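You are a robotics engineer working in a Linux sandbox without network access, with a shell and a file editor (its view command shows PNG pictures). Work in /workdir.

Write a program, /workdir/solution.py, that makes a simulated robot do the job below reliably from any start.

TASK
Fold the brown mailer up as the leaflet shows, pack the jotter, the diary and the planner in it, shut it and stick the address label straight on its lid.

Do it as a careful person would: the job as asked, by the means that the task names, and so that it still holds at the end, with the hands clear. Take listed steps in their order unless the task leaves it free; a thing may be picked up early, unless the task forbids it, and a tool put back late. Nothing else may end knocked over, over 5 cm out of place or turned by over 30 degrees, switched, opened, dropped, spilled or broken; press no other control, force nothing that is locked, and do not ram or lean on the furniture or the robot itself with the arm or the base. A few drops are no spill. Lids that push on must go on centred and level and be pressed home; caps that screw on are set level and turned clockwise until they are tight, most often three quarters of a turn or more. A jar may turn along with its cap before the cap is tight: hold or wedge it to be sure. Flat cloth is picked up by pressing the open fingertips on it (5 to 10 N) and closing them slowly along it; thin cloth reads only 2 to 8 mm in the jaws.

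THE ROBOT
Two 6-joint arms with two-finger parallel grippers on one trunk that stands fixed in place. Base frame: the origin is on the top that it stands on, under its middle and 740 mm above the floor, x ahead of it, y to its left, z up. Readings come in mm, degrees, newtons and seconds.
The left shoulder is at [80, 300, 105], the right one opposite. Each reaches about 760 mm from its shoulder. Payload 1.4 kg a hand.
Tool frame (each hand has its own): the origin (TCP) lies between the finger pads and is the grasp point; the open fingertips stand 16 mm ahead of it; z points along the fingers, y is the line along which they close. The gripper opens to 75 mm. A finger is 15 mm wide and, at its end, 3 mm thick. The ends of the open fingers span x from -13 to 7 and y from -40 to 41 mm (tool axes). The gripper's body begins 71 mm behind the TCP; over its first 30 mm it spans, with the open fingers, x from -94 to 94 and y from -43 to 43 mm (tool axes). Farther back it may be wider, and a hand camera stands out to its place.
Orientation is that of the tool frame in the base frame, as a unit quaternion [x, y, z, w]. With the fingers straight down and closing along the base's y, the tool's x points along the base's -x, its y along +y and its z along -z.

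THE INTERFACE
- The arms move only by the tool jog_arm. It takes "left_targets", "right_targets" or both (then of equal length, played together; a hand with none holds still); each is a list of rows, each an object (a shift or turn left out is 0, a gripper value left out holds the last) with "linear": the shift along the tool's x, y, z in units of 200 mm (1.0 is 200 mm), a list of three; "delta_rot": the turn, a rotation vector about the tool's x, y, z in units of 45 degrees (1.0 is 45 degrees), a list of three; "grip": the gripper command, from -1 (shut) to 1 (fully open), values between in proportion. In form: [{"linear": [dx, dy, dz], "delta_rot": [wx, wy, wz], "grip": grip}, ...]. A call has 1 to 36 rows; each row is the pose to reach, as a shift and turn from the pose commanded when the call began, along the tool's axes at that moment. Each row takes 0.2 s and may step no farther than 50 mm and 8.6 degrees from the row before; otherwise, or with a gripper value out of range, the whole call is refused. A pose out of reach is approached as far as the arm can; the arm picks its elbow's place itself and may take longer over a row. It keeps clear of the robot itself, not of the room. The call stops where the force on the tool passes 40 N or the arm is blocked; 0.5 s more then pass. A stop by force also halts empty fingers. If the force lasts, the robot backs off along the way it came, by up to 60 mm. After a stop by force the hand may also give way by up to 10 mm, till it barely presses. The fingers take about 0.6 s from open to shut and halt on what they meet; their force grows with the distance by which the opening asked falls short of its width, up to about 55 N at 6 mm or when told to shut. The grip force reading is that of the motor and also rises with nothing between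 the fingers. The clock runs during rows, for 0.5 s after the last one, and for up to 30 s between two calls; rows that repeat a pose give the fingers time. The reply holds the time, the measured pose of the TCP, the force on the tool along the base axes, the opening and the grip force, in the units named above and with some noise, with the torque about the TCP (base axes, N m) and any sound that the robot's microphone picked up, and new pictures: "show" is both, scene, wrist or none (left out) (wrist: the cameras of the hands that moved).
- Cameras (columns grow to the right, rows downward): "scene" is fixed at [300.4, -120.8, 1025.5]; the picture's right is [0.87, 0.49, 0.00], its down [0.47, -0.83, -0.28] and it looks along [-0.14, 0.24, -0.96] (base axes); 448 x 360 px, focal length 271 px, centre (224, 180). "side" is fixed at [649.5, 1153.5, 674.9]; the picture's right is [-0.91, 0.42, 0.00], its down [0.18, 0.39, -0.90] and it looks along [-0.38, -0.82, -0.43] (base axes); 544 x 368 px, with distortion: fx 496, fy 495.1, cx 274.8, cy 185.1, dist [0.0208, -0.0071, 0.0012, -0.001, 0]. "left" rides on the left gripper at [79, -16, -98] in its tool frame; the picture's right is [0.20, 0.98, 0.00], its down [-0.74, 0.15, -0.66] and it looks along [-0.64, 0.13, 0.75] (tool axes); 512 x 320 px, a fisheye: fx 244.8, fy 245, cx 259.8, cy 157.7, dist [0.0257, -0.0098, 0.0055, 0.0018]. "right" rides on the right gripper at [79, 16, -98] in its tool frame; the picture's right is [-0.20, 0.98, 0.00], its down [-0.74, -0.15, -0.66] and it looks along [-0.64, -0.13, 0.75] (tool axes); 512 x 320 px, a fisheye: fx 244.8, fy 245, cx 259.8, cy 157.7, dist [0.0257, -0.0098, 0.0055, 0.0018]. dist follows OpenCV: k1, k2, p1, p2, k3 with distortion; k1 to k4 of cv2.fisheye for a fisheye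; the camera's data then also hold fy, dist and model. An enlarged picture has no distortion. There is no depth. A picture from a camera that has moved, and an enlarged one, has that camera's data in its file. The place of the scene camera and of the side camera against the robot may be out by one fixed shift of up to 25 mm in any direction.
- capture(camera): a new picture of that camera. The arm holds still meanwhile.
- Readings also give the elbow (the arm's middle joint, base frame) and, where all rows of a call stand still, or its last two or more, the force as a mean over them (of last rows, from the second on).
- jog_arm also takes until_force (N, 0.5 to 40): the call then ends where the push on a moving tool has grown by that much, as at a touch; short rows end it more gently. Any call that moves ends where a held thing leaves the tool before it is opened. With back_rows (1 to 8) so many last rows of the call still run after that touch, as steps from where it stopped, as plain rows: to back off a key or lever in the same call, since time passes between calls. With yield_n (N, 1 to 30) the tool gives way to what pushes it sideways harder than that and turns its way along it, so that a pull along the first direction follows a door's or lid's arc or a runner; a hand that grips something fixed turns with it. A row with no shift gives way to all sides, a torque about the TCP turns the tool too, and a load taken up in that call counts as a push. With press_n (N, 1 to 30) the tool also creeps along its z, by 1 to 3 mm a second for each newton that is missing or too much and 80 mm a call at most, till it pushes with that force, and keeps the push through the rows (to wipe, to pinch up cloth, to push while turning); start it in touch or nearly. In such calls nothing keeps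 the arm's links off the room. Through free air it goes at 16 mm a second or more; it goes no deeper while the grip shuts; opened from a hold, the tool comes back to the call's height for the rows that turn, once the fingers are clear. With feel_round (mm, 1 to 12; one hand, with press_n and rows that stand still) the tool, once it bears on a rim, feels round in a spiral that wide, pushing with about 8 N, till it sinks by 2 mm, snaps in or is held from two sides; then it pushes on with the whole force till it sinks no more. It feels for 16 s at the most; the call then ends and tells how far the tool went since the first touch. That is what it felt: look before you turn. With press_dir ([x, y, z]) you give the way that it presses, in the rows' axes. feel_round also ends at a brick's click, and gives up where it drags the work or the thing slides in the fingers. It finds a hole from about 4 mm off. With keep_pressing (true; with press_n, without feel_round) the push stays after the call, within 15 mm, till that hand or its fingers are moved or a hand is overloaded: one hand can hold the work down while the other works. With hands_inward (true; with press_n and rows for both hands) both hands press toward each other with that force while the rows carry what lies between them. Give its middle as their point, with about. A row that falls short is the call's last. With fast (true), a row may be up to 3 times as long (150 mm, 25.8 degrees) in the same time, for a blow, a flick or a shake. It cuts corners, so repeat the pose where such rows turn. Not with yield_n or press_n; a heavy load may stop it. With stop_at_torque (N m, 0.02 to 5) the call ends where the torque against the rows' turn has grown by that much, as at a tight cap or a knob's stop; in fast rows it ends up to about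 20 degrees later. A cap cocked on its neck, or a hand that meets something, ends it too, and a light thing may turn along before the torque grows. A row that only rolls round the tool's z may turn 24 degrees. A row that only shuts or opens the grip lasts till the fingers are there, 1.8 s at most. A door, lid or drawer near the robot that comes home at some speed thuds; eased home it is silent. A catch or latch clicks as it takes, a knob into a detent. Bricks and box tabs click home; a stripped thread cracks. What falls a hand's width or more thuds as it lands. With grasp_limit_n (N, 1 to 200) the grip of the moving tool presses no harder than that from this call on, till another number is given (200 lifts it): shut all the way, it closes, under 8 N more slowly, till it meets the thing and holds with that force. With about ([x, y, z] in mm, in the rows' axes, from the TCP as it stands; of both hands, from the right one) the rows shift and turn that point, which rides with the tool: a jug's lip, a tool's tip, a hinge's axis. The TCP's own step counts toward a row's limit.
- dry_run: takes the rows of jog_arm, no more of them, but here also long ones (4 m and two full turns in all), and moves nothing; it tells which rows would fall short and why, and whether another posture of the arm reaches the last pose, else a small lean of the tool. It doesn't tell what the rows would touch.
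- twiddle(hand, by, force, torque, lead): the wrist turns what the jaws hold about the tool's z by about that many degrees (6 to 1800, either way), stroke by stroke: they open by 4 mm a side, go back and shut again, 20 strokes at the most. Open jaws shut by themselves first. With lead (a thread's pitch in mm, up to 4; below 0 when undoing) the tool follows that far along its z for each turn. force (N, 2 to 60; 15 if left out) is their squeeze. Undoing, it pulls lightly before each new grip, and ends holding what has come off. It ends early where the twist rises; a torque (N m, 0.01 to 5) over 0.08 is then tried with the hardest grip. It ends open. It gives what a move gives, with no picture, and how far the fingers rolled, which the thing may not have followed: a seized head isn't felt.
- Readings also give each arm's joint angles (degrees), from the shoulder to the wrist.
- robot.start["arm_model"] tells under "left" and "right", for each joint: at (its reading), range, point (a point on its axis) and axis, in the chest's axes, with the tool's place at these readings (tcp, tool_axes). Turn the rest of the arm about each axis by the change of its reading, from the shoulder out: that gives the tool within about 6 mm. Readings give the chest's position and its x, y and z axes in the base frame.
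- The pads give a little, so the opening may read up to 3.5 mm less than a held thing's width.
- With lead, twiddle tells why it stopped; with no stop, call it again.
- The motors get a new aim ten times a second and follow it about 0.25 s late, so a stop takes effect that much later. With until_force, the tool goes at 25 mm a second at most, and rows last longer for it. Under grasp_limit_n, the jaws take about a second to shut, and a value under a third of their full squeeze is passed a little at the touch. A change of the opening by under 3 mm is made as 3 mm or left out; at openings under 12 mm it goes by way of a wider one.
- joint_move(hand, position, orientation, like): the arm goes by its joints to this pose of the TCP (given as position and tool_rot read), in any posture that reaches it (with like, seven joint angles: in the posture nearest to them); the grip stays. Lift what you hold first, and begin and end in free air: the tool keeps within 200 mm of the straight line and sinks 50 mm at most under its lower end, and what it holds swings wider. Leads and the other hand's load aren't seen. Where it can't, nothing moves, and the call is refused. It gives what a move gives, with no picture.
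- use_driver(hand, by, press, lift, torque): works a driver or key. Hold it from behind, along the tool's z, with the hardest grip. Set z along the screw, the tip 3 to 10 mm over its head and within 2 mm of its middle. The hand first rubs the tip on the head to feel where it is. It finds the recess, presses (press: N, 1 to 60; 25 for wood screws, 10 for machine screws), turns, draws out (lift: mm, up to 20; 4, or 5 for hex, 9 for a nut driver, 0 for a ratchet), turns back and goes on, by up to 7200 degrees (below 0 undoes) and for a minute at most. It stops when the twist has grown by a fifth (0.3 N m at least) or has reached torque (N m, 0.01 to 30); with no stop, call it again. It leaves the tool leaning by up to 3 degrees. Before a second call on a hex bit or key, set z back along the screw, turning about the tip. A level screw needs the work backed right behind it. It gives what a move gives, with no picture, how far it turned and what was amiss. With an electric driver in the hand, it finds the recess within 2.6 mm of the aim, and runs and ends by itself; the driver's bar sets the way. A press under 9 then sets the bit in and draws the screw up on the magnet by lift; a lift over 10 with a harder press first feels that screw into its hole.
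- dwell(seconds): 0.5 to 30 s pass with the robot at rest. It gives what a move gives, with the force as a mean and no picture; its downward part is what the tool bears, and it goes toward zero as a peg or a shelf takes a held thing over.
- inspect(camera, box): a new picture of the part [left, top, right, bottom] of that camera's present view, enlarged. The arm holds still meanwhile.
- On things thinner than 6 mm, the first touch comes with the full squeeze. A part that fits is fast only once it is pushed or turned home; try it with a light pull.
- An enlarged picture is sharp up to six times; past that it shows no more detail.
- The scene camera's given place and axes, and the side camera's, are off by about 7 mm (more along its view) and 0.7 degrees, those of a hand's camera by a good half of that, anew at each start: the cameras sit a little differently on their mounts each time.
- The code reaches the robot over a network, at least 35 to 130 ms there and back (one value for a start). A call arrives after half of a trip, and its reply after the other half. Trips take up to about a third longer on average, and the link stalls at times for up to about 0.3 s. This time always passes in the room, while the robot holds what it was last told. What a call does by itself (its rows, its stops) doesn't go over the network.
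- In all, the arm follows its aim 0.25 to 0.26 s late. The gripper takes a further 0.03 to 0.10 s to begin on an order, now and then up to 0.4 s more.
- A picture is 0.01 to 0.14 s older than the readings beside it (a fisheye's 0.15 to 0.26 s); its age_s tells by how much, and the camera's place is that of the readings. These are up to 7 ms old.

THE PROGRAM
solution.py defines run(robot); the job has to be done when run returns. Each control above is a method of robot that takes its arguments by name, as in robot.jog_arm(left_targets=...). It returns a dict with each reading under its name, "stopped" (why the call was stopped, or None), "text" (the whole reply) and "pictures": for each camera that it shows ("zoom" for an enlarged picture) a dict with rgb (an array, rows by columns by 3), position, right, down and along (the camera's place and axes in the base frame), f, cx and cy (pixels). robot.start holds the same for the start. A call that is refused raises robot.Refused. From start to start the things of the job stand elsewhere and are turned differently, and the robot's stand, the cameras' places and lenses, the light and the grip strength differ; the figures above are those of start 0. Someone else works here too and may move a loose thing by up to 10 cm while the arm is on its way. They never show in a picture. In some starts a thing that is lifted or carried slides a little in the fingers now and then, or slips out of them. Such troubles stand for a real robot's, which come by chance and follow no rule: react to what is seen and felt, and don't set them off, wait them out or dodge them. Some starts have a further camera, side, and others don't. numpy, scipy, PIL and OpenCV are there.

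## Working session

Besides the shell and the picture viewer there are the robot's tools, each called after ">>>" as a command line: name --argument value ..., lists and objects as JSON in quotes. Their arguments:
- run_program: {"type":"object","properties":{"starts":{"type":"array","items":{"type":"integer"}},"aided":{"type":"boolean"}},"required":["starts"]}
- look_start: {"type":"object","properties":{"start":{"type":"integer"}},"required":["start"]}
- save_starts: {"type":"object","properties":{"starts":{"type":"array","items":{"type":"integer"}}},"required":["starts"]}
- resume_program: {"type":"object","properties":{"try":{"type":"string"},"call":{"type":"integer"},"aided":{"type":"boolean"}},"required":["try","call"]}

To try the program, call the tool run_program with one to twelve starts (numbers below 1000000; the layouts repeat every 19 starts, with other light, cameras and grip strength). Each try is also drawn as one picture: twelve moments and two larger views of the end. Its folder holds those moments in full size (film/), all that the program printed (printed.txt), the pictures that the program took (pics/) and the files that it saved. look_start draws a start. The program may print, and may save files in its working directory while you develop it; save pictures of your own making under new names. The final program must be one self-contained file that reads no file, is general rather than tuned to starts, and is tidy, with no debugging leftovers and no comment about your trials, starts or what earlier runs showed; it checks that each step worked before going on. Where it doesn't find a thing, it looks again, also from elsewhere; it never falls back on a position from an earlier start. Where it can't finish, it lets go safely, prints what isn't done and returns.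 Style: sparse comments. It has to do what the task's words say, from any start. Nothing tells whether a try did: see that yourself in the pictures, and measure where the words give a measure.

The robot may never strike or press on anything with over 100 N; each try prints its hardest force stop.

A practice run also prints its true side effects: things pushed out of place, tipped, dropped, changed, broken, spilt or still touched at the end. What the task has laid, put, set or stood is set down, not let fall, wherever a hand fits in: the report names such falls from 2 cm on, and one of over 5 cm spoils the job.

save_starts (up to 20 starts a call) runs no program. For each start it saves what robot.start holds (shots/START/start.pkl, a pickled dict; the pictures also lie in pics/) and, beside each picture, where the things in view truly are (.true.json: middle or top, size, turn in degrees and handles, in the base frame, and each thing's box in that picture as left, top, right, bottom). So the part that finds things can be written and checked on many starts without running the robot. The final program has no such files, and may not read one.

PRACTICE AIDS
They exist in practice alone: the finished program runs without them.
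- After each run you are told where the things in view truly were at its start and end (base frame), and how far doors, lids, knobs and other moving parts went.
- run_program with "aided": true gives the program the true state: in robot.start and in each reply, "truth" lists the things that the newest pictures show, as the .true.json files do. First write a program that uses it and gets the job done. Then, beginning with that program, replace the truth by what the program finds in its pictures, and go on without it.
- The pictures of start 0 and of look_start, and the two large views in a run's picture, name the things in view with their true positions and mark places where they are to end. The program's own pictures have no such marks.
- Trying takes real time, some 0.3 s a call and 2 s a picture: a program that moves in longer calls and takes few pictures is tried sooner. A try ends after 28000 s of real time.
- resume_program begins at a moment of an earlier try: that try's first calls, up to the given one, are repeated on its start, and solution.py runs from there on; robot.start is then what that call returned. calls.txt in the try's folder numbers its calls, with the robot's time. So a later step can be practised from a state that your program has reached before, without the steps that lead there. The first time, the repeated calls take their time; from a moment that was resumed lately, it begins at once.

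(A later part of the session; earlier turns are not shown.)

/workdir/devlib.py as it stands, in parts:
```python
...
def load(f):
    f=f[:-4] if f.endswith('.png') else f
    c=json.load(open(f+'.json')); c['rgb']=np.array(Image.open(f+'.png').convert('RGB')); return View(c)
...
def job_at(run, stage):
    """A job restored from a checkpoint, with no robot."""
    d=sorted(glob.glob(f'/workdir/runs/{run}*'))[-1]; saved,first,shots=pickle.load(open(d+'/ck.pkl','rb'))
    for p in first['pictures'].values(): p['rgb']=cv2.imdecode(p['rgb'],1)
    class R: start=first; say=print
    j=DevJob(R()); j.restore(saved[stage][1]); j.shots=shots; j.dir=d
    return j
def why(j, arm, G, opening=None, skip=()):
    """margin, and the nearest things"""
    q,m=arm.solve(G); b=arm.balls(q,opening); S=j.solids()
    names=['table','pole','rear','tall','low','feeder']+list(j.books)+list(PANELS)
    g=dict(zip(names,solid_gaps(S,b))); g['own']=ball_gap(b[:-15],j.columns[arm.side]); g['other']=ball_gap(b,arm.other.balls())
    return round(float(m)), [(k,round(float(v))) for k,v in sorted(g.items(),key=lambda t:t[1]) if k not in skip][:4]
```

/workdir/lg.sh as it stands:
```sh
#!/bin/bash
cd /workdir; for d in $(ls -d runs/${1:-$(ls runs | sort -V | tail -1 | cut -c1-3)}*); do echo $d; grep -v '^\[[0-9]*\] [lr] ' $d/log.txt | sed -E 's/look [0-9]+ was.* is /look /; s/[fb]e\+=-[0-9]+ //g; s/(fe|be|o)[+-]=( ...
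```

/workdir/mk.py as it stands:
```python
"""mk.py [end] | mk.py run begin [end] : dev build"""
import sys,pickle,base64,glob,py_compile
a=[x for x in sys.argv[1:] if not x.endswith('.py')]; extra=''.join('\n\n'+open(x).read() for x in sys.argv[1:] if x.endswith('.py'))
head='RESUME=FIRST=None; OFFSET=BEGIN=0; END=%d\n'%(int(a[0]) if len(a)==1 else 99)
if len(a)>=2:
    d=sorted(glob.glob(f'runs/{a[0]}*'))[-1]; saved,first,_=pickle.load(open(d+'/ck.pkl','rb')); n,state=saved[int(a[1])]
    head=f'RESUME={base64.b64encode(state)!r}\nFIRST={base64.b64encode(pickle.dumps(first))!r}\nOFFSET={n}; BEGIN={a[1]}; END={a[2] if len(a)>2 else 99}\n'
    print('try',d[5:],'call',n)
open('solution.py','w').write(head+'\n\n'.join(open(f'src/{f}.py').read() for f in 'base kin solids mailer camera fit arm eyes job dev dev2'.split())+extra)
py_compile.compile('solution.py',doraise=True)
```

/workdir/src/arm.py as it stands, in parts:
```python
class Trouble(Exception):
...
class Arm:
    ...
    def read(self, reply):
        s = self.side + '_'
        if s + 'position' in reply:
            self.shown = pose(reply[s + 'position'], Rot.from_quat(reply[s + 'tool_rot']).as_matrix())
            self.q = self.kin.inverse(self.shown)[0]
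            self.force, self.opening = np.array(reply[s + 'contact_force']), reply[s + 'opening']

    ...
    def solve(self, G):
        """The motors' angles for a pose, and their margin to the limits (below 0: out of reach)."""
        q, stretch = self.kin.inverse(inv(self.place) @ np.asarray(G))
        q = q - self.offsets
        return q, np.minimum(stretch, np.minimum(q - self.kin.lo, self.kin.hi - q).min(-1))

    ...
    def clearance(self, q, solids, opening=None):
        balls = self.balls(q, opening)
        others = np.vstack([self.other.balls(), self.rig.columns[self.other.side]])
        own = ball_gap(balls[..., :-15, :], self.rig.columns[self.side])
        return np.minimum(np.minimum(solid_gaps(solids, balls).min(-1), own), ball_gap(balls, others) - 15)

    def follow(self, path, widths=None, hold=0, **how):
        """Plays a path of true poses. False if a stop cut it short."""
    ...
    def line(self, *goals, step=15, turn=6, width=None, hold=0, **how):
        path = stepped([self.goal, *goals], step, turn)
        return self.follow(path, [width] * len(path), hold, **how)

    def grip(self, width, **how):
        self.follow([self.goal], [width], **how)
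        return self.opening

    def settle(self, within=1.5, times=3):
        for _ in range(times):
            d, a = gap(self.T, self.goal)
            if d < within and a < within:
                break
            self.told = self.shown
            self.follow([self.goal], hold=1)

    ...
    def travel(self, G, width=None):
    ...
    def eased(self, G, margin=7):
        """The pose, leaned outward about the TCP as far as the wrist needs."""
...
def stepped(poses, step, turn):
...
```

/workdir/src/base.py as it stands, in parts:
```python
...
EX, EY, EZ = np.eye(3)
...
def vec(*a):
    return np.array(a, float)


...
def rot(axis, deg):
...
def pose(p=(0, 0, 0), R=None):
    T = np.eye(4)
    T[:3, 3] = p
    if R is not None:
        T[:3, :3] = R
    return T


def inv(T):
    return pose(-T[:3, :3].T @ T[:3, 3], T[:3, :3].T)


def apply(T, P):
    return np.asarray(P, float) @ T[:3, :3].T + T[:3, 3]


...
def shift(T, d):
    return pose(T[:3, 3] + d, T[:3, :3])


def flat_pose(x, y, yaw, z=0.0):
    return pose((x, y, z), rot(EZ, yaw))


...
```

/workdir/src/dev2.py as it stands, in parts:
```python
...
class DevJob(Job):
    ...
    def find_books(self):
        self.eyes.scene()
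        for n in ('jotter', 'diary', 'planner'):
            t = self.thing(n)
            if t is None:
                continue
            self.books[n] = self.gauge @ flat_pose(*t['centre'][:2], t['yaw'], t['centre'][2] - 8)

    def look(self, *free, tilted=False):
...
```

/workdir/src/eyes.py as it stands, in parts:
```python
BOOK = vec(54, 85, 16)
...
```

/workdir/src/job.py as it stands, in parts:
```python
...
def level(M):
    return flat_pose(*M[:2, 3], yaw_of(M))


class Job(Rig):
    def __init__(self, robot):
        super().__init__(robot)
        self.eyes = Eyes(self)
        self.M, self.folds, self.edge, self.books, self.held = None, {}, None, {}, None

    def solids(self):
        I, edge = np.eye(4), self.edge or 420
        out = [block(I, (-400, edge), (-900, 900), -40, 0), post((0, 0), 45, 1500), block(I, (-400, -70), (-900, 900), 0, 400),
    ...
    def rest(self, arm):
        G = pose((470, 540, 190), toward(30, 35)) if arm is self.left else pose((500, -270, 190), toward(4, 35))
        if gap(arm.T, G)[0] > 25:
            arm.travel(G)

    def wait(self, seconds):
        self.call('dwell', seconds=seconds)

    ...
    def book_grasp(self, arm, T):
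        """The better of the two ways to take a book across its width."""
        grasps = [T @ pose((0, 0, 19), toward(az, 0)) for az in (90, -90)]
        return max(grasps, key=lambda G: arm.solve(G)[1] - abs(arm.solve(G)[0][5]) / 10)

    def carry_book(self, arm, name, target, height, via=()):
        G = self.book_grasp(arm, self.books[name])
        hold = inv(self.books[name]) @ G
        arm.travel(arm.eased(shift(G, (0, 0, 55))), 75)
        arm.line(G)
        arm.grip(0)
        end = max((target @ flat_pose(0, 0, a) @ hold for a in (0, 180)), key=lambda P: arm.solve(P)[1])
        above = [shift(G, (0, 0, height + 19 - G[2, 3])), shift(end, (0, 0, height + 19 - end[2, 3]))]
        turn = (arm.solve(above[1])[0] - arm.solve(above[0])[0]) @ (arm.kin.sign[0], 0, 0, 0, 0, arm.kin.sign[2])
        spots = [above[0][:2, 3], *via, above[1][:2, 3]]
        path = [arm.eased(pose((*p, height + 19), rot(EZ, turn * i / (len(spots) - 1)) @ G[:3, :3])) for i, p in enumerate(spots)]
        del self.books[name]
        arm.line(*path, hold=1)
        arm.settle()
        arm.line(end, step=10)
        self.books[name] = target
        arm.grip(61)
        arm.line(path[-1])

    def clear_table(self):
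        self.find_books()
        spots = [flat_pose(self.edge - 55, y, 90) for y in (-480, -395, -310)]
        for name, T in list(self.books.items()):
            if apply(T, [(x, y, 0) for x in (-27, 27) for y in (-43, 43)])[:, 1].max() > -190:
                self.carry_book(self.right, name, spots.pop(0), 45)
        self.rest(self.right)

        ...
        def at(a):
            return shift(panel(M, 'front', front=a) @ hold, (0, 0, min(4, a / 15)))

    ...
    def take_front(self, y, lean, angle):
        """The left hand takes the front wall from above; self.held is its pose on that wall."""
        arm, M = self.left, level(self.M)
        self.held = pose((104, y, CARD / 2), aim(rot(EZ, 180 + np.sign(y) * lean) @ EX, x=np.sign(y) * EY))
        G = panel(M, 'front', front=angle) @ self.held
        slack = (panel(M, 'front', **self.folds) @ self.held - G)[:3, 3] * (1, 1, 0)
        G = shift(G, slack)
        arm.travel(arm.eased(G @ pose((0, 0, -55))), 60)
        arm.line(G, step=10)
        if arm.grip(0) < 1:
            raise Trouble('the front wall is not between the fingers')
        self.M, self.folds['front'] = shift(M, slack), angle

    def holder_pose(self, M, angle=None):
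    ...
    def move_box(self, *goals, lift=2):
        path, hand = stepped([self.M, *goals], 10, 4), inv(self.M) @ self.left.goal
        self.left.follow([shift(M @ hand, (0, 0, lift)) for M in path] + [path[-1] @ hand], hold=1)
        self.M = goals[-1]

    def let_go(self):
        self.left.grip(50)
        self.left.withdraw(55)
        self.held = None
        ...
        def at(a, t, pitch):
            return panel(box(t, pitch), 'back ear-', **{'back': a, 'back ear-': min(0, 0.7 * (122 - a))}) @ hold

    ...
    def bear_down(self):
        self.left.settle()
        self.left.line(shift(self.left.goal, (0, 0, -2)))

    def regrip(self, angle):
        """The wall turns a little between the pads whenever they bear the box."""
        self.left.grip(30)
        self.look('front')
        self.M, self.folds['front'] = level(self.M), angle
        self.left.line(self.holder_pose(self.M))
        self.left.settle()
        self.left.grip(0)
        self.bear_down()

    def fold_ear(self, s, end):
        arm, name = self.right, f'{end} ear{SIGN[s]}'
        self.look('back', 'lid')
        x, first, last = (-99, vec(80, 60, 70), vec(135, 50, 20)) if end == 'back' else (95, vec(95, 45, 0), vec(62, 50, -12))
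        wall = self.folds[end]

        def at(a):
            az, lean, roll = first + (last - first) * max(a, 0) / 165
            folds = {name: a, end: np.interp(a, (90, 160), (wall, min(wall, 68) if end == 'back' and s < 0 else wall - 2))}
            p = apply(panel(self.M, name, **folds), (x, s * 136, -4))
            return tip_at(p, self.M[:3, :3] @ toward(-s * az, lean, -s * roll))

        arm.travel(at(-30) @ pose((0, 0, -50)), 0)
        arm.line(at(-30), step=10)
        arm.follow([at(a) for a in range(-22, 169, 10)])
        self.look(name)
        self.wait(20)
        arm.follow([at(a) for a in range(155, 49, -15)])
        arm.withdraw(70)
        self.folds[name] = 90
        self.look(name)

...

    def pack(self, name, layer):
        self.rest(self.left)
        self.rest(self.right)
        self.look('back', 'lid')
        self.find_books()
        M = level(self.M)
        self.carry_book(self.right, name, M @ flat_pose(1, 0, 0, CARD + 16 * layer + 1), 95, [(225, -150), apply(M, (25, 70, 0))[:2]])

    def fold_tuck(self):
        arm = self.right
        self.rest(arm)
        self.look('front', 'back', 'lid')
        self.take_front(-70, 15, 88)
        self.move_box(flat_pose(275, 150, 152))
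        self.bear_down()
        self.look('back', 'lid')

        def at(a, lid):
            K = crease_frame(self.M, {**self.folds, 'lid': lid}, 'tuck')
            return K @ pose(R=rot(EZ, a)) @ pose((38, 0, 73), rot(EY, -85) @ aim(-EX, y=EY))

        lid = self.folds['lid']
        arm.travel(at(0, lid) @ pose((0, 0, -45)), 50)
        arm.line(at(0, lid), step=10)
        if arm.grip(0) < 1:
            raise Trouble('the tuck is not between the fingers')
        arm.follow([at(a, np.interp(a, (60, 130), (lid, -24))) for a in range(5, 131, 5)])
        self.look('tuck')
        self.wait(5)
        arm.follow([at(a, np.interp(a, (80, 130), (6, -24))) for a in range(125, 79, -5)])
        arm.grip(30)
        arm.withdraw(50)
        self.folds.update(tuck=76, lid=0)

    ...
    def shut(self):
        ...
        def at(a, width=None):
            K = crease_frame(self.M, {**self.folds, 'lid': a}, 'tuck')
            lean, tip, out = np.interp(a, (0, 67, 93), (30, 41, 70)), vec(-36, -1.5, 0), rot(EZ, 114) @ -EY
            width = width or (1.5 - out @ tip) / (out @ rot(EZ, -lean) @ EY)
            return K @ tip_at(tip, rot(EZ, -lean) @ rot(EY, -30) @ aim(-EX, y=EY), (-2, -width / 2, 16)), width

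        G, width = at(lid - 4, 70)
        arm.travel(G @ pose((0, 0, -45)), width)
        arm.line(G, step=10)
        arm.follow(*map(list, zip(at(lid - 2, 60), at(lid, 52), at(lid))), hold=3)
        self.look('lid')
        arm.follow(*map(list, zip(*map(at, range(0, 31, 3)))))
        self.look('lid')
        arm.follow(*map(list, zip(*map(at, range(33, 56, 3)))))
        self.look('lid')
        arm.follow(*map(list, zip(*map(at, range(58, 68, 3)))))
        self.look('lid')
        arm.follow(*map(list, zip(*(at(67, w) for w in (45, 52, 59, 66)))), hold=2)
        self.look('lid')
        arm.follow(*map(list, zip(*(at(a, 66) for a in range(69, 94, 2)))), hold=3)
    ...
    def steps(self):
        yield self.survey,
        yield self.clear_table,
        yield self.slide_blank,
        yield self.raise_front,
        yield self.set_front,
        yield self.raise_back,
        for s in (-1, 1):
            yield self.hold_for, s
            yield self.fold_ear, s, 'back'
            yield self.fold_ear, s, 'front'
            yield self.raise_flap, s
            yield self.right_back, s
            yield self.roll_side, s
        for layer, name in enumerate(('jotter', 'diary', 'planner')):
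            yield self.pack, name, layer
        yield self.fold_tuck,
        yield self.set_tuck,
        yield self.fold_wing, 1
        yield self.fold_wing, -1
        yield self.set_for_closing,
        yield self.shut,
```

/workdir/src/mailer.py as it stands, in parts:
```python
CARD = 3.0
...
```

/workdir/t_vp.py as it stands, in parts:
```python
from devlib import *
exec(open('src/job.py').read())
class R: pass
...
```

```bash
cd /workdir; python3 - <<'E'
s=open('src/job.py').read()
def swap(a,b,n=1):
    global s
    assert s.count(a)>=1,a
    s=s.replace(a,b)
# holder: no piling up of the downward press, narrow jaws once the tray stands
swap("""        self.M, self.folds, self.edge, self.books, self.held = None, {}, None, {}, None
""","""        self.M, self.folds, self.edge, self.books, self.held = None, {}, None, {}, None

    jaws, borne = 60, 0
""")
swap("arm.travel(arm.eased(G @ pose((0, 0, -55))), 60)","arm.travel(arm.eased(G @ pose((0, 0, -55))), self.jaws)")
swap("""        self.M, self.folds['front'] = shift(M, slack), angle
""","""        self.M, self.folds['front'], self.borne = shift(M, slack), angle, 0
""")
swap("""        path, hand = stepped([self.M, *goals], 10, 4), inv(self.M) @ self.left.goal
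""","""        path, hand = stepped([self.M, *goals], 10, 4), inv(self.M) @ shift(self.left.goal, (0, 0, self.borne))
""")
swap("""        self.M = goals[-1]

    def let_go(self):
        self.left.grip(50)
""","""        self.M, self.borne = goals[-1], 0

    def let_go(self):
        self.left.grip(self.jaws - 8)
""")
swap("""        self.left.line(shift(self.left.goal, (0, 0, -2)))
""","""        self.left.line(shift(self.left.goal, (0, 0, self.borne - 2)))
        self.borne = 2
""")
swap("""        self.M, self.folds['front'] = level(self.M), angle
        self.left.line""","""        self.M, self.folds['front'], self.borne = level(self.M), angle, 0
        self.left.line""")
a=s.index("    def carry_book("); b=s.index("    def clear_table")
s=s[:a]+'''    def carry_book(self, arm, name, target, height, via=(), turned=0):
        """The book has its final turn from the way's point number turned on."""
        G = self.book_grasp(arm, self.books[name])
        hold = inv(self.books[name]) @ G
        arm.travel(arm.eased(shift(G, (0, 0, 55))), 75)
        arm.line(G)
        arm.grip(0)
        end = max((target @ flat_pose(0, 0, a) @ hold for a in (0, 180)), key=lambda P: arm.solve(P)[1])
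        spots = [G[:2, 3], *via, end[:2, 3]]
        turn = (arm.solve(end)[0] - arm.solve(G)[0]) @ (arm.kin.sign[0], 0, 0, 0, 0, arm.kin.sign[2])
        path = [arm.eased(pose((*p, height + 19), rot(EZ, turn * min(1, i / max(turned, 1))) @ G[:3, :3])) for i, p in enumerate(spots)]
        del self.books[name]
        arm.line(*path, hold=1)
        arm.settle()
        arm.line(end, step=10)
        self.books[name] = target
        arm.grip(61)
        arm.line(path[-1])

'''+s[b:]
a=s.index("    def pack("); b=s.index("    def fold_tuck")
s=s[:a]+'''    def set_for_packing(self):
        self.rest(self.right)
        self.jaws = 34
        self.look('front', 'back', 'lid')
        self.take_front(-70, 15, 88)
        self.move_box(flat_pose(275, 75, 158))
        self.let_go()
        self.rest(self.left)

    def pack(self, name, layer):
        self.rest(self.right)
        self.look('back', 'lid')
        self.find_books()
        M = level(self.M)
        via = [(235, -170), *apply(M, [(50, 135, 0), (12, 45, 0)])[:, :2]]
        self.carry_book(self.right, name, M @ flat_pose(-1, 0, 0, CARD + 16 * layer + 1), 85, via, 2)

'''+s[b:]
swap("""        for layer, name in enumerate(""","""        yield self.set_for_packing,
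        for layer, name in enumerate(""")
swap("np.interp(a, (0, 67, 93), (30, 41, 70))","np.interp(a, (0, 60, 76, 96), (30, 41, 66, 100))")
a=s.index("        arm.follow(*map(list, zip(*map(at, range(0, 31, 3)))))"); b=s.index("        self.wait(20)\n        arm.line(shift(arm.goal, (0, 0, 15))")
s=s[:a]+'''        arm.follow(*map(list, zip(*map(at, range(0, 61, 3)))))
        self.look('lid')
        arm.follow(*map(list, zip(*map(at, range(62, 77, 2)))))
        self.look('lid')
        arm.follow(*map(list, zip(*(at(a, 44) for a in range(78, 97, 2)))), hold=3)
        self.look('lid')
        arm.line(shift(arm.goal, (0, 0, -4)), hold=2)
        self.look('lid')
'''+s[b:]
open('src/job.py','w').write(s)
E
python3 mk.py 045 18
```

```text
try 045_start1 call 276
```

>>> resume_program --try "045_start1" --call 276 --aided true

```text
start 1: the program ran to its end; ended at 792 s after 30 calls; force stops 0; side effects: order diary is still touched; picture: runs/048_start1/film.png
truly, at the start (base frame, mm): brown mailer middle [240.0, 153.0, 2.0], turned 84.0 degrees; jotter middle [303.0, -129.0, 8.0], turned 105.0 degrees; brown mailer inside top [236.0, 154.0, 3.0], turned 84.0 degrees; diary middle [193.0, -196.0, 8.0], turned 93.0 degrees; planner middle [83.0, -112.0, 8.0], turned 106.0 degrees; address label middle [217.0, 475.0, 75.0], turned 107.0 degrees; brown mailer right front ear middle [341.0, 265.0, 2.0], turned to -0.0 degrees (shut 90.0, open 0.0); spare roller middle [258.0, -350.0, 17.0], turned 90.0 degrees; brown mailer right wall top middle [256.0, 319.0, 2.0], turned to 0.0 degrees (shut 90.0, open 0.0); brown mailer right outer wall middle [253.0, 284.0, 2.0], turned to -0.0 degrees (shut 90.0, open 0.0); brown mailer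 right inner wall middle [259.0, 354.0, 2.0], turned to 0.0 degrees (shut 90.0, open 0.0); brown mailer front wall middle [331.0, 144.0, 2.0], turned to 0.0 degrees (shut 90.0, open 0.0); brown mailer right back ear middle [162.0, 283.0, 2.0], turned to 0.0 degrees (shut 90.0, open 0.0); nylon spacer middle [198.0, -500.0, 122.0], turned 90.0 degrees; rubber roller middle [198.0, -500.0, 145.0], turned 90.0 degrees; worn roller middle [198.0, -500.0, 99.0], turned 90.0 degrees
truly, at the end (base frame, mm): brown mailer middle [279.0, 329.0, 60.0], turned -131.0 degrees; jotter middle [274.0, 66.0, 8.0], turned 158.0 degrees; brown mailer inside top [281.0, 328.0, 56.0], turned -131.0 degrees; diary middle [337.0, -399.0, 8.0], turned 91.0 degrees; planner middle [338.0, -316.0, 8.0], turned 89.0 degrees; address label middle [217.0, 475.0, 75.0], turned 107.0 degrees; spare roller middle [258.0, -350.0, 17.0], turned 90.0 degrees; rubber roller middle [198.0, -500.0, 53.0], turned 90.0 degrees; nylon spacer middle [198.0, -500.0, 76.0], turned 90.0 degrees; worn roller middle [198.0, -500.0, 99.0], turned 90.0 degrees; nylon spacer middle [198.0, -500.0, 122.0], turned 90.0 degrees; rubber roller middle [198.0, -500.0, 145.0], turned 90.0 degrees; brown mailer left outer wall middle [369.0, 382.0, 62.0], turned to 89.7 degrees (shut 90.0, open 0.0); brown mailer left inner wall middle [365.0, 376.0, 62.0], turned to 100.9 degrees (shut 90.0, open 0.0); brown mailer left wall top middle [392.0, 358.0, 63.0], turned to 78.3 degrees (shut 90.0, open 0.0); steel collar middle [198.0, -500.0, 167.0], turned 90.0 degrees
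truly, parts that move: brown mailer right front ear turns from 90 (shut) to 0 (open) degrees: -0 at the start, -0 to 89.5 on the way, 89.5 at the end; brown mailer right wall top turns from 90 (shut) to 0 (open) degrees: 0 at the start, 0 to 82 on the way, 82 at the end; brown mailer right outer wall turns from 90 (shut) to 0 (open) degrees: -0 at the start, -0 to 89.6 on the way, 89.6 at the end; brown mailer right inner wall turns from 90 (shut) to 0 (open) degrees: 0 at the start, 0 to 97.5 on the way, 97.3 at the end; brown mailer front wall turns from 90 (shut) to 0 (open) degrees: 0 at the start, 0 to 90 on the way, 89.9 at the end; brown mailer right back ear turns from 90 (shut) to 0 (open) degrees: 0 at the start, 0 to 0 on the way, 0 at the end; brown mailer left wall top turns from 90 (shut) to 0 (open) degrees: 78.4 at the start, 78.3 to 78.4 on the way, 78.3 at the end; brown mailer left inner wall turns from 90 (shut) to 0 (open) degrees: 100.8 at the start, 100.8 to 100.9 on the way, 100.9 at the end
EXC
```

```bash
cd /workdir; ./lg.sh; awk '/stage .* set_for_closing/,0' $(ls -d runs/* | tail -1)/log.txt | grep -v '# look' | cut -c1-130
```

```text
runs/048_start1
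[276] #### stage 18 set_for_packing
[278] # look (271,151,0) 170 t0,-0 f=90 b=90 l=-3
[287] #### stage 19 pack['jotter', 0]
[288] # look (272,77,1) 158 t0,-0 b=91 l=-3
[299] #### stage 20 pack['diary', 1]
[301] # look (275,338,60) 139 t0,-87 f=90 b=91 l=-5
[306] # ~^^^^^^^^^^^^^^^^^^^^^^^^^^^^^^^^^^^^^^^^^^^^^^^^^^^^^^^^^^^^^^^^^^^^^^^^^^^^^^
  File "solution.py", line 887, in carry_book
    arm.line(*path, hold=1)
    ~~~~~~~~^^^^^^^^^^^^^^^
  File "solution.py", line 587, in line
    return self.follow(path, [width] * len(path), hold, **how)
           ~~~~~~~~~~~^^^^^^^^^^^^^^^^^^^^^^^^^^^^^^^^^^^^^^^^
  File "solution.py", line 565, in follow
    raise Trouble(f'out of reach for the {self.side} arm')
<run_path>.Trouble: out of reach for the right arm
```

```bash
cd /workdir; sed -n 1,32p runs/048_start1/log.txt | grep -v '# look' | cut -c1-120; grep -n "" runs/048_start1/calls.txt | tail -32 | head -26 | cut -c1-90; ls runs/048_start1/film
```

```text
[276] #### stage 18 set_for_packing
[277] r 735.9 [498, -270, 191] e [-2, 0, 1] 0 F [-4, -1, -2] o 39.6 
[279] l 736.9 [229, 243, 98] e [-1, 1, 1] 1 F [1, -1, 1] o 34.1 
[280] l 737.9 [226, 245, 99] e [0, 0, 0] 0 F [1, -1, 0] o 34.1 
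[281] l 739.6 [226, 230, 48] e [1, 0, 1] 0 F [0, 2, 2] o 34.1 
[282] l 740.6 [226, 230, 48] e [1, 0, 1] 0 F [-1, 0, -1] o 2.2 
[283] l 743.1 [244, 163, 47] e [-1, 0, 1] 0 F [2, 2, 7] o 2.2 
[284] l 744.1 [244, 162, 46] e [-1, 0, -1] 0 F [-1, 1, -1] o 26.2 
[285] l 745.5 [250, 176, 99] e [1, 0, 0] 0 F [-2, 0, -1] o 26.2 
[286] l 752.1 [472, 538, 191] e [2, -2, 1] 1 F [-6, -3, -4] o 26.2 
[287] l 753.1 [470, 540, 190] e [0, 0, 0] 0 F [3, 2, 1] o 26.2 
[287] #### stage 19 pack['jotter', 0]
[290] r 754.2 [499, -269, 191] e [-1, 1, 1] 0 F [-1, 0, -1] o 74.6 
[291] r 757.5 [342, -480, 74] e [1, -2, 0] 0 F [-5, 2, -2] o 74.6 
[292] r 758.9 [341, -480, 22] e [0, -2, 3] 0 F [-3, 2, 0] o 74.6 
[293] r 760.4 [340, -480, 21] e [-1, -2, 2] 0 F [3, -1, 3] o 53.0 
[294] r 768.1 [192, -70, 103] e [-82, -147, -1] 12 F [-2, -5, -2] o 53.0 
[295] r 771.7 [274, 74, 104] e [1, -3, 0] 0 F [1, 2, 1] o 53.0 
[296] r 772.6 [274, 77, 104] e [1, 0, 0] 0 F [-1, -2, -1] o 53.0 
[297] r 775.0 [274, 78, 21] e [1, 2, -2] 1 F [-2, -4, 0] o 53.0 
[298] r 776.0 [275, 79, 21] e [1, 2, -2] 0 F [-2, -2, 1] o 61.0 
[299] r 777.7 [273, 78, 102] e [-1, 1, -2] 0 F [-1, -2, -2] o 61.0 
[299] #### stage 20 pack['diary', 1]
[300] r 785.3 [501, -271, 191] e [1, -1, 1] 0 F [2, 0, 2] o 61.0 
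[303] r 786.4 [500, -271, 191] e [0, -1, 1] 0 F [3, 1, 1] o 74.9 
[304] r 788.8 [343, -393, 74] e [1, 2, 0] 0 F [-5, 1, -1] o 74.9 
[305] r 790.1 [343, -393, 17] e [1, 1, -2] 0 F [-1, -1, 2] o 74.9 
[306] r 791.6 [343, -393, 17] e [1, 2, -2] 0 F [1, 0, 2] o 53.0 
[306] # ~^^^^^^^^^^^^^^^^^^^^^^^^^^^^^^^^^^^^^^^^^^^^^^^^^^^^^^^^^^^^^^^^^^^^^^^^^^^^^^
275:275 727.6 s jog_arm
276:276 727.7 s inspect
277:277 735.9 s jog_arm
278:278 735.9 s inspect
279:279 736.9 s jog_arm
280:280 737.9 s jog_arm
281:281 739.6 s jog_arm
282:282 740.6 s jog_arm
283:283 743.1 s jog_arm
284:284 744.1 s jog_arm
285:285 745.5 s jog_arm
286:286 752.1 s jog_arm
287:287 753.1 s jog_arm
288:288 753.1 s inspect
289:289 753.2 s capture
290:290 754.2 s jog_arm
291:291 757.5 s jog_arm
292:292 758.9 s jog_arm
293:293 760.4 s jog_arm
294:294 768.1 s jog_arm
295:295 771.7 s jog_arm
296:296 772.6 s jog_arm
297:297 775.0 s jog_arm
298:298 776.0 s jog_arm
299:299 777.7 s jog_arm
300:300 785.3 s jog_arm
00_728s.png
01_728s.png
02_753s.png
03_753s.png
04_753s.png
05_753s.png
06_785s.png
07_785s.png
08_785s.png
09_785s.png
10_792s.png
11_792s.png
```

View /workdir/runs/048_start1/film.png

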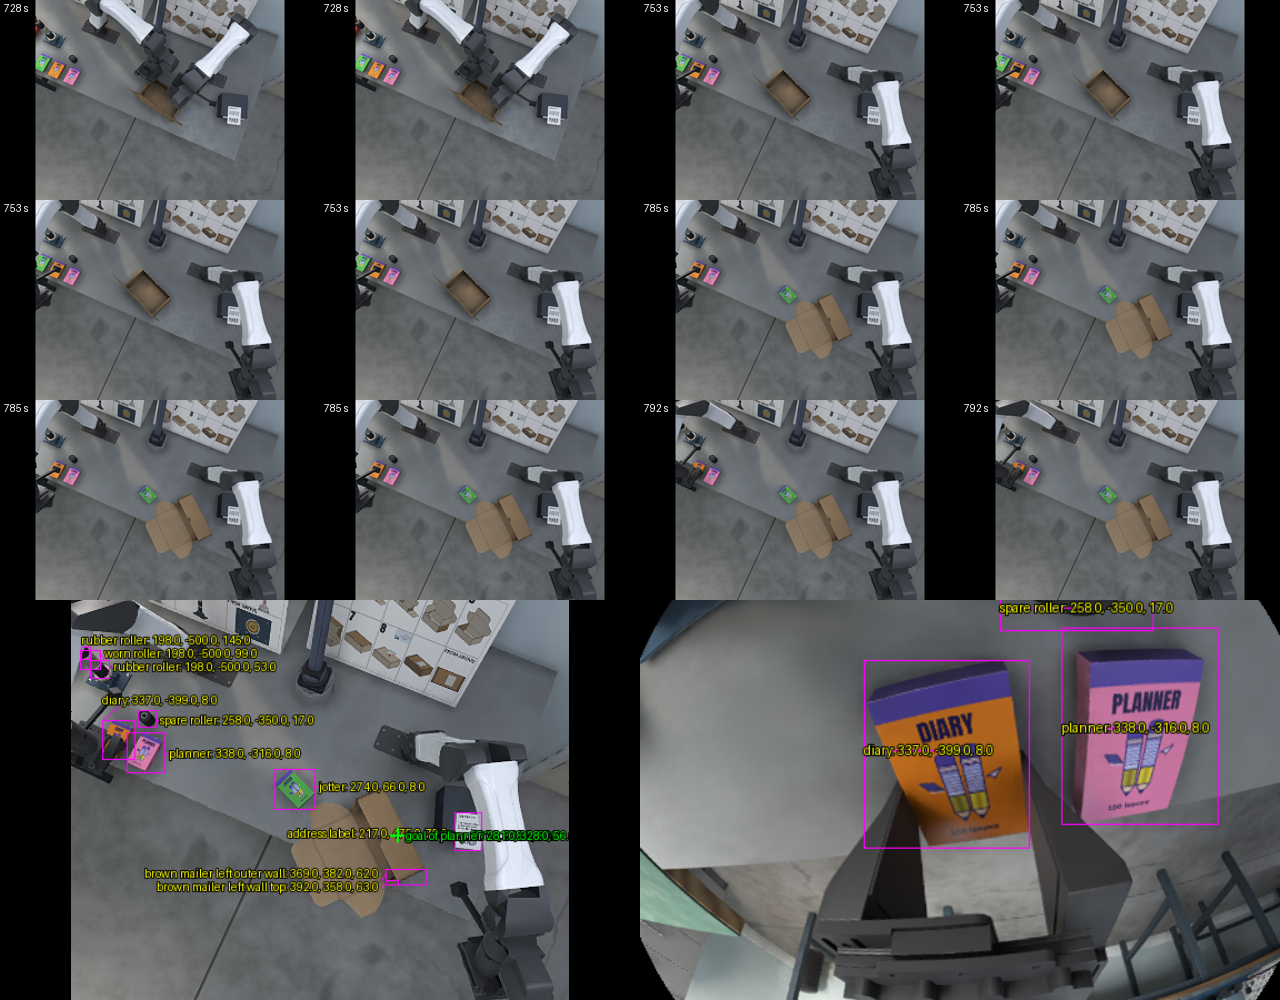

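```bash
cd /workdir; python3 - <<'E'
s=open('src/job.py').read()
a=s.index("    def carry_book("); b=s.index("    def clear_table")
s=s[:a]+'''    def carry_path(self, arm, G, end, height, approach):
        """A level way over the table that keeps its distance; the last stretch comes along the approach, unturned."""
        turn = (arm.solve(end)[0] - arm.solve(G)[0]) @ (arm.kin.sign[0], 0, 0, 0, 0, arm.kin.sign[2])
        first, last, solids, ways = G[:2, 3], end[:2, 3] - approach, self.solids(), []
        for via in [(first + last) / 2] + [vec(x, y) for x in (190, 240, 290) for y in (-330, -250, -170, -90)]:
            legs = np.linalg.norm(via - first), np.linalg.norm(last - via)
            path = [arm.eased(pose((*p, height + 19), rot(EZ, turn * t) @ G[:3, :3]))
                    for p, t in ((first, 0), (via, legs[0] / (sum(legs) + 1)), (last, 1), (end[:2, 3], 1))]
            q, margin = arm.solve(stepped(path[:3], 25, 12))
            room = np.minimum(arm.clearance(q, solids, BOOK[0]), 25)
            ways.append((min(margin.min(), 3) * 50 + room.min() * 20 + room.mean() * 10 - sum(legs), path))
        return max(ways, key=lambda way: way[0])[1]

    def carry_book(self, arm, name, target, height, approach=(0, 0)):
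        G = self.book_grasp(arm, self.books[name])
        hold = inv(self.books[name]) @ G
        arm.travel(arm.eased(shift(G, (0, 0, 55))), 75)
        arm.line(G)
        arm.grip(0)
        end = max((target @ flat_pose(0, 0, a) @ hold for a in (0, 180)), key=lambda P: arm.solve(P)[1] - abs(arm.solve(P)[0][5]) / 10)
        del self.books[name]
        arm.load = np.array([(x, y, 11, 12) for x in (-32, 0, 32) for y in (-17, 17)], float)
        path = self.carry_path(arm, G, end, height, approach)
        arm.line(*path, hold=1)
        arm.settle()
        arm.line(end, step=10)
        self.books[name], arm.load = target, arm.load[:0]
        arm.grip(61)
        arm.line(path[-1])

'''+s[b:]
s=s.replace("flat_pose(275, 75, 158)","flat_pose(275, 80, -155)")
s=s.replace("""        via = [(235, -170), *apply(M, [(50, 135, 0), (12, 45, 0)])[:, :2]]
""","").replace("CARD + 16 * layer + 1), 85, via, 2)","CARD + 16 * layer + 1), 85, -55 * M[:2, 0])")
open('src/job.py','w').write(s)
E
cat > /tmp/s4.py <<'E'
from devlib import *
import time
j=job_at('048',19); arm=j.right
for yaw in (-170,-155,-140):
  j.M=flat_pose(275,80,yaw)
  for y in (-480,-310):
    T=flat_pose(343,y,90); G=j.book_grasp(arm,T); hold=inv(T)@G; target=j.M@flat_pose(-1,0,0,4); j.books={}
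    end = max((target @ flat_pose(0, 0, a) @ hold for a in (0, 180)), key=lambda P: arm.solve(P)[1] - abs(arm.solve(P)[0][5]) / 10)
    arm.load = np.array([(x, y, 11, 12) for x in (-32, 0, 32) for y in (-17, 17)], float)
    t=time.time(); path=j.carry_path(arm,G,end,85,-55*j.M[:2,0]); P=stepped(path,25,10); q,m=arm.solve(P)
    print(yaw,y,round(time.time()-t,2),[p[:2,3].round() for p in path],m.min().round(),arm.clearance(q,j.solids(),54).round().astype(int).clip(0,60)[::2],why(j,arm,end,61))
E
python3 - < /tmp/s4.py
```

```text
-170 -480 0.09 [array([ 343., -480.]), array([240., -90.]), array([222.,  71.]), array([276.,  80.])] 7.0 [ 0  0  1 34 46 46 46 31 18 12 13 16 14  5] (19, [('lid', -8), ('wing-', -4), ('base', -3), ('back', 0)])
-170 -310 0.08 [array([ 343., -310.]), array([ 240., -170.]), array([222.,  71.]), array([276.,  80.])] 7.0 [46 46 46 46 37 15 13 14 16 21] (19, [('lid', -8), ('wing-', -4), ('base', -3), ('back', 0)])
-155 -480 0.09 [array([ 343., -480.]), array([290., -90.]), array([226.,  57.]), array([276.,  80.])] 10.0 [ 0  0  1 35 46 46 46 30 13 12 15 16 21] (21, [('lid', -8), ('wing-', -4), ('base', -3), ('back', 0)])
-155 -310 0.08 [array([ 343., -310.]), array([190., -90.]), array([226.,  57.]), array([276.,  80.])] 10.0 [46 46 46 46 46 41 26 15 15 15  4] (21, [('lid', -8), ('wing-', -4), ('base', -3), ('back', 0)])
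-140 -480 0.09 [array([ 343., -480.]), array([240., -90.]), array([234.,  45.]), array([276.,  81.])] 9.0 [ 0  0  0 19 46 46 46 46 30 20 15 16 20] (22, [('lid', -8), ('wing-', -4), ('base', -3), ('back', 0)])
-140 -310 0.07 [array([ 343., -310.]), array([240., -90.]), array([234.,  45.]), array([276.,  81.])] 9.0 [46 46 46 46 41 20 15 15 15  2] (22, [('lid', -8), ('wing-', -4), ('base', -3), ('back', 0)])
```

```bash
cd /workdir; sed -i 's/flat_pose(-1, 0, 0, CARD + 16/flat_pose(3, 0, 0, CARD + 16/; s/arm.grip(61)/arm.grip(60)/; s/self.jaws = 34/self.jaws = 29/' src/job.py; python3 mk.py 045 18
```

```text
try 045_start1 call 276
```

>>> resume_program --try "045_start1" --call 276 --aided true

```text
start 1: the program ran to its end; ended at 810 s after 35 calls; force stops 0; side effects: order diary is still touched; picture: runs/049_start1/film.png
truly, at the start (base frame, mm): brown mailer middle [240.0, 153.0, 2.0], turned 84.0 degrees; jotter middle [303.0, -129.0, 8.0], turned 105.0 degrees; brown mailer inside top [236.0, 154.0, 3.0], turned 84.0 degrees; diary middle [193.0, -196.0, 8.0], turned 93.0 degrees; planner middle [83.0, -112.0, 8.0], turned 106.0 degrees; address label middle [217.0, 475.0, 75.0], turned 107.0 degrees; brown mailer right front ear middle [341.0, 265.0, 2.0], turned to -0.0 degrees (shut 90.0, open 0.0); spare roller middle [258.0, -350.0, 17.0], turned 90.0 degrees; brown mailer right wall top middle [256.0, 319.0, 2.0], turned to 0.0 degrees (shut 90.0, open 0.0); brown mailer right outer wall middle [253.0, 284.0, 2.0], turned to -0.0 degrees (shut 90.0, open 0.0); brown mailer right inner wall middle [259.0, 354.0, 2.0], turned to 0.0 degrees (shut 90.0, open 0.0); brown mailer front wall middle [331.0, 144.0,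 2.0], turned to 0.0 degrees (shut 90.0, open 0.0); brown mailer right back ear middle [162.0, 283.0, 2.0], turned to 0.0 degrees (shut 90.0, open 0.0); nylon spacer middle [198.0, -500.0, 122.0], turned 90.0 degrees; rubber roller middle [198.0, -500.0, 145.0], turned 90.0 degrees; worn roller middle [198.0, -500.0, 99.0], turned 90.0 degrees
truly, at the end (base frame, mm): brown mailer middle [210.0, 183.0, 2.0], turned -55.0 degrees; jotter middle [337.0, -484.0, 8.0], turned 89.0 degrees; brown mailer inside top [213.0, 185.0, 3.0], turned -55.0 degrees; diary middle [209.0, 181.0, 93.0], turned -145.0 degrees; planner middle [338.0, -316.0, 8.0], turned 89.0 degrees; address label middle [217.0, 475.0, 75.0], turned 107.0 degrees; brown mailer lid middle [266.0, 222.0, 123.0], turned to -5.4 degrees (shut 90.0, open 0.0); brown mailer front wall middle [162.0, 149.0, 34.0], turned to 89.8 degrees (shut 90.0, open 0.0); brown mailer back wall middle [259.0, 217.0, 34.0], turned to 88.0 degrees (shut 90.0, open 0.0); brown mailer left wall top middle [155.0, 260.0, 67.0], turned to 78.2 degrees (shut 90.0, open 0.0); brown mailer right wall top middle [265.0, 105.0, 67.0], turned to 83.4 degrees (shut 90.0, open 0.0); brown mailer left inner wall middle [157.0, 257.0, 36.0], turned to 101.0 degrees (shut 90.0, open 0.0); brown mailer right inner wall middle [263.0, 108.0, 35.0], turned to 95.9 degrees (shut 90.0, open 0.0); brown mailer left outer wall middle [153.0, 263.0, 34.0], turned to 89.7 degrees (shut 90.0, open 0.0); brown mailer left front ear middle [129.0, 241.0, 33.0], turned to 90.0 degrees (shut 90.0, open 0.0); brown mailer right outer wall middle [267.0, 102.0, 34.0], turned to 89.6 degrees (shut 90.0, open 0.0)
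truly, parts that move: brown mailer right front ear turns from 90 (shut) to 0 (open) degrees: -0 at the start, -0 to 91 on the way, 89.5 at the end; brown mailer right wall top turns from 90 (shut) to 0 (open) degrees: 0 at the start, 0 to 83.4 on the way, 83.4 at the end; brown mailer right outer wall turns from 90 (shut) to 0 (open) degrees: -0 at the start, -0 to 90.5 on the way, 89.6 at the end; brown mailer right inner wall turns from 90 (shut) to 0 (open) degrees: 0 at the start, 0 to 97.5 on the way, 95.9 at the end; brown mailer front wall turns from 90 (shut) to 0 (open) degrees: 0 at the start, 0 to 90 on the way, 89.8 at the end; brown mailer right back ear turns from 90 (shut) to 0 (open) degrees: 0 at the start, 0 to 0 on the way, 0 at the end; brown mailer left wall top turns from 90 (shut) to 0 (open) degrees: 78.4 at the start, 78.2 to 78.4 on the way, 78.2 at the end; brown mailer left inner wall turns from 90 (shut) to 0 (open) degrees: 100.8 at the start, 100.8 to 101 on the way, 101 at the end
EXC
```

```bash
cd /workdir; ./lg.sh; awk '/stage .* set_for_closing/,0' $(ls -d runs/* | tail -1)/log.txt | grep -v '# look' | cut -c1-130
```

```text
runs/049_start1
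[276] #### stage 18 set_for_packing
[278] # look (271,151,0) 170 t0,-0 f=90 b=90 l=-3
[288] #### stage 19 pack['jotter', 0]
[289] # look (272,79,0) -155 t-0,-0 f=90 b=90 l=-4
[296] ! 766.8 [339, -478, 71] e [69, -555, -33] 114 F [1, 0, -2] o 0.0 {'stopped': 'stopped in row 4 (right hand): the held thing left the tool; the commanded pose is now the'}
[300] #### stage 20 pack['diary', 1]
[303] # look (208,190,1) -144 t-0,-1 b=89 l=-5
[311] # ^^^^^^^^^^^^^^^^^^^^^^^^^^^^^^^^^^^^^^^^^^^^^^^^^^^^^^^^^^^^^^^^^^^^^^^^^^^^^^^^^
  File "solution.py", line 900, in carry_book
    arm.line(end, step=10)
    ~~~~~~~~^^^^^^^^^^^^^^
  File "solution.py", line 587, in line
    return self.follow(path, [width] * len(path), hold, **how)
           ~~~~~~~~~~~^^^^^^^^^^^^^^^^^^^^^^^^^^^^^^^^^^^^^^^^
  File "solution.py", line 565, in follow
    raise Trouble(f'out of reach for the {self.side} arm')
<run_path>.Trouble: out of reach for the right arm
```

```bash
cd /workdir; python3 - <<'E'
s=open('src/job.py').read()
a=s.index("    def carry_book("); b=s.index("    def clear_table")
s=s[:a]+'''    def carry_book(self, arm, name, target, height, approach=(0, 0)):
        """False if the book was missed or lost on the way."""
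        G = self.book_grasp(arm, self.books[name])
        hold = inv(self.books.pop(name)) @ G
        end = max((target @ flat_pose(0, 0, a) @ hold for a in (0, 180)), key=lambda P: arm.solve(P)[1] - abs(arm.solve(P)[0][5]) / 10)
        arm.travel(arm.eased(shift(G, (0, 0, 55))), 75)
        done = arm.line(G) and abs(arm.grip(0) - BOOK[0]) < 5
        if done:
            arm.load = np.array([(x, y, 11, 12) for x in (-32, 0, 32) for y in (-17, 17)], float)
            done = arm.line(*self.carry_path(arm, G, end, height, approach), hold=1) and arm.opening > 45
            if done:
                arm.settle()
                done = arm.line(end, step=10)
            arm.load = arm.load[:0]
        arm.grip(60)
        arm.line(arm.eased(shift(arm.goal, (0, 0, max(0, height + 19 - arm.goal[2, 3])))))
        if done:
            self.books[name] = target
        return done

'''+s[b:]
a=s.index("    def pack("); b=s.index("    def fold_tuck")
s=s[:a]+'''    def pack(self, name, layer):
        for _ in range(4):
            self.rest(self.right)
            self.look('back', 'lid')
            self.find_books()
            M = level(self.M)
            if self.carry_book(self.right, name, M @ flat_pose(3, 0, 0, CARD + 16 * layer + 1), 85, -55 * M[:2, 0]):
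                return
        raise Trouble(f'the {name} is not packed')

'''+s[b:]
open('src/job.py','w').write(s)
E
python3 mk.py 049 19
```

```text
try 049_start1 call 288
```

>>> resume_program --try "049_start1" --call 288 --aided true

```text
start 1: the program ran to its end; ended at 1185 s after 151 calls; force stops 0; side effects: none; picture: runs/050_start1/film.png
truly, at the start (base frame, mm): brown mailer middle [240.0, 153.0, 2.0], turned 84.0 degrees; jotter middle [303.0, -129.0, 8.0], turned 105.0 degrees; brown mailer inside top [236.0, 154.0, 3.0], turned 84.0 degrees; diary middle [193.0, -196.0, 8.0], turned 93.0 degrees; planner middle [83.0, -112.0, 8.0], turned 106.0 degrees; address label middle [217.0, 475.0, 75.0], turned 107.0 degrees; brown mailer right front ear middle [341.0, 265.0, 2.0], turned to -0.0 degrees (shut 90.0, open 0.0); spare roller middle [258.0, -350.0, 17.0], turned 90.0 degrees; brown mailer right wall top middle [256.0, 319.0, 2.0], turned to 0.0 degrees (shut 90.0, open 0.0); brown mailer right outer wall middle [253.0, 284.0, 2.0], turned to -0.0 degrees (shut 90.0, open 0.0); brown mailer right inner wall middle [259.0, 354.0, 2.0], turned to 0.0 degrees (shut 90.0, open 0.0); brown mailer front wall middle [331.0, 144.0, 2.0], turned to 0.0 degrees (shut 90.0, open 0.0); brown mailer right back ear middle [162.0, 283.0, 2.0], turned to 0.0 degrees (shut 90.0, open 0.0); nylon spacer middle [198.0, -500.0, 122.0], turned 90.0 degrees; rubber roller middle [198.0, -500.0, 145.0], turned 90.0 degrees; worn roller middle [198.0, -500.0, 99.0], turned 90.0 degrees
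truly, at the end (base frame, mm): brown mailer middle [276.0, 140.0, 2.0], turned 118.0 degrees; jotter middle [280.0, 142.0, 11.0], turned 31.0 degrees; brown mailer inside top [272.0, 138.0, 3.0], turned 118.0 degrees; diary middle [281.0, 145.0, 26.0], turned 30.0 degrees; planner middle [278.0, 146.0, 42.0], turned 29.0 degrees; address label middle [217.0, 475.0, 75.0], turned 107.0 degrees; brown mailer tuck flap middle [322.0, 165.0, 85.0], turned to 103.9 degrees (shut 90.0, open 0.0); brown mailer lid middle [271.0, 138.0, 90.0], turned to 64.8 degrees (shut 90.0, open 0.0); brown mailer right lid wing middle [241.0, 214.0, 69.0], turned to 103.1 degrees (shut 90.0, open 0.0); brown mailer front wall middle [328.0, 169.0, 34.0], turned to 88.6 degrees (shut 90.0, open 0.0); brown mailer right wall top middle [231.0, 224.0, 67.0], turned to 82.7 degrees (shut 90.0, open 0.0); brown mailer left lid wing middle [319.0, 71.0, 69.0], turned to 103.2 degrees (shut 90.0, open 0.0); brown mailer right front ear middle [260.0, 240.0, 33.0], turned to 89.5 degrees (shut 90.0, open 0.0); brown mailer right inner wall middle [232.0, 221.0, 35.0], turned to 96.7 degrees (shut 90.0, open 0.0); brown mailer left wall top middle [321.0, 57.0, 67.0], turned to 77.6 degrees (shut 90.0, open 0.0); brown mailer right outer wall middle [229.0, 227.0, 34.0], turned to 89.6 degrees (shut 90.0, open 0.0)
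truly, parts that move: brown mailer right front ear turns from 90 (shut) to 0 (open) degrees: -0 at the start, -0 to 89.5 on the way, 89.5 at the end; brown mailer right wall top turns from 90 (shut) to 0 (open) degrees: 0 at the start, 0 to 82.7 on the way, 82.7 at the end; brown mailer right outer wall turns from 90 (shut) to 0 (open) degrees: -0 at the start, -0 to 89.6 on the way, 89.6 at the end; brown mailer right inner wall turns from 90 (shut) to 0 (open) degrees: 0 at the start, 0 to 97.5 on the way, 96.7 at the end; brown mailer front wall turns from 90 (shut) to 0 (open) degrees: 0 at the start, 0 to 91.2 on the way, 88.6 at the end; brown mailer right back ear turns from 90 (shut) to 0 (open) degrees: 0 at the start, 0 to 0 on the way, 0 at the end; brown mailer left wall top turns from 90 (shut) to 0 (open) degrees: 78.4 at the start, 77.6 to 78.4 on the way, 77.6 at the end; brown mailer left inner wall turns from 90 (shut) to 0 (open) degrees: 100.8 at the start, 100.8 to 101.6 on the way, 101.6 at the end
```

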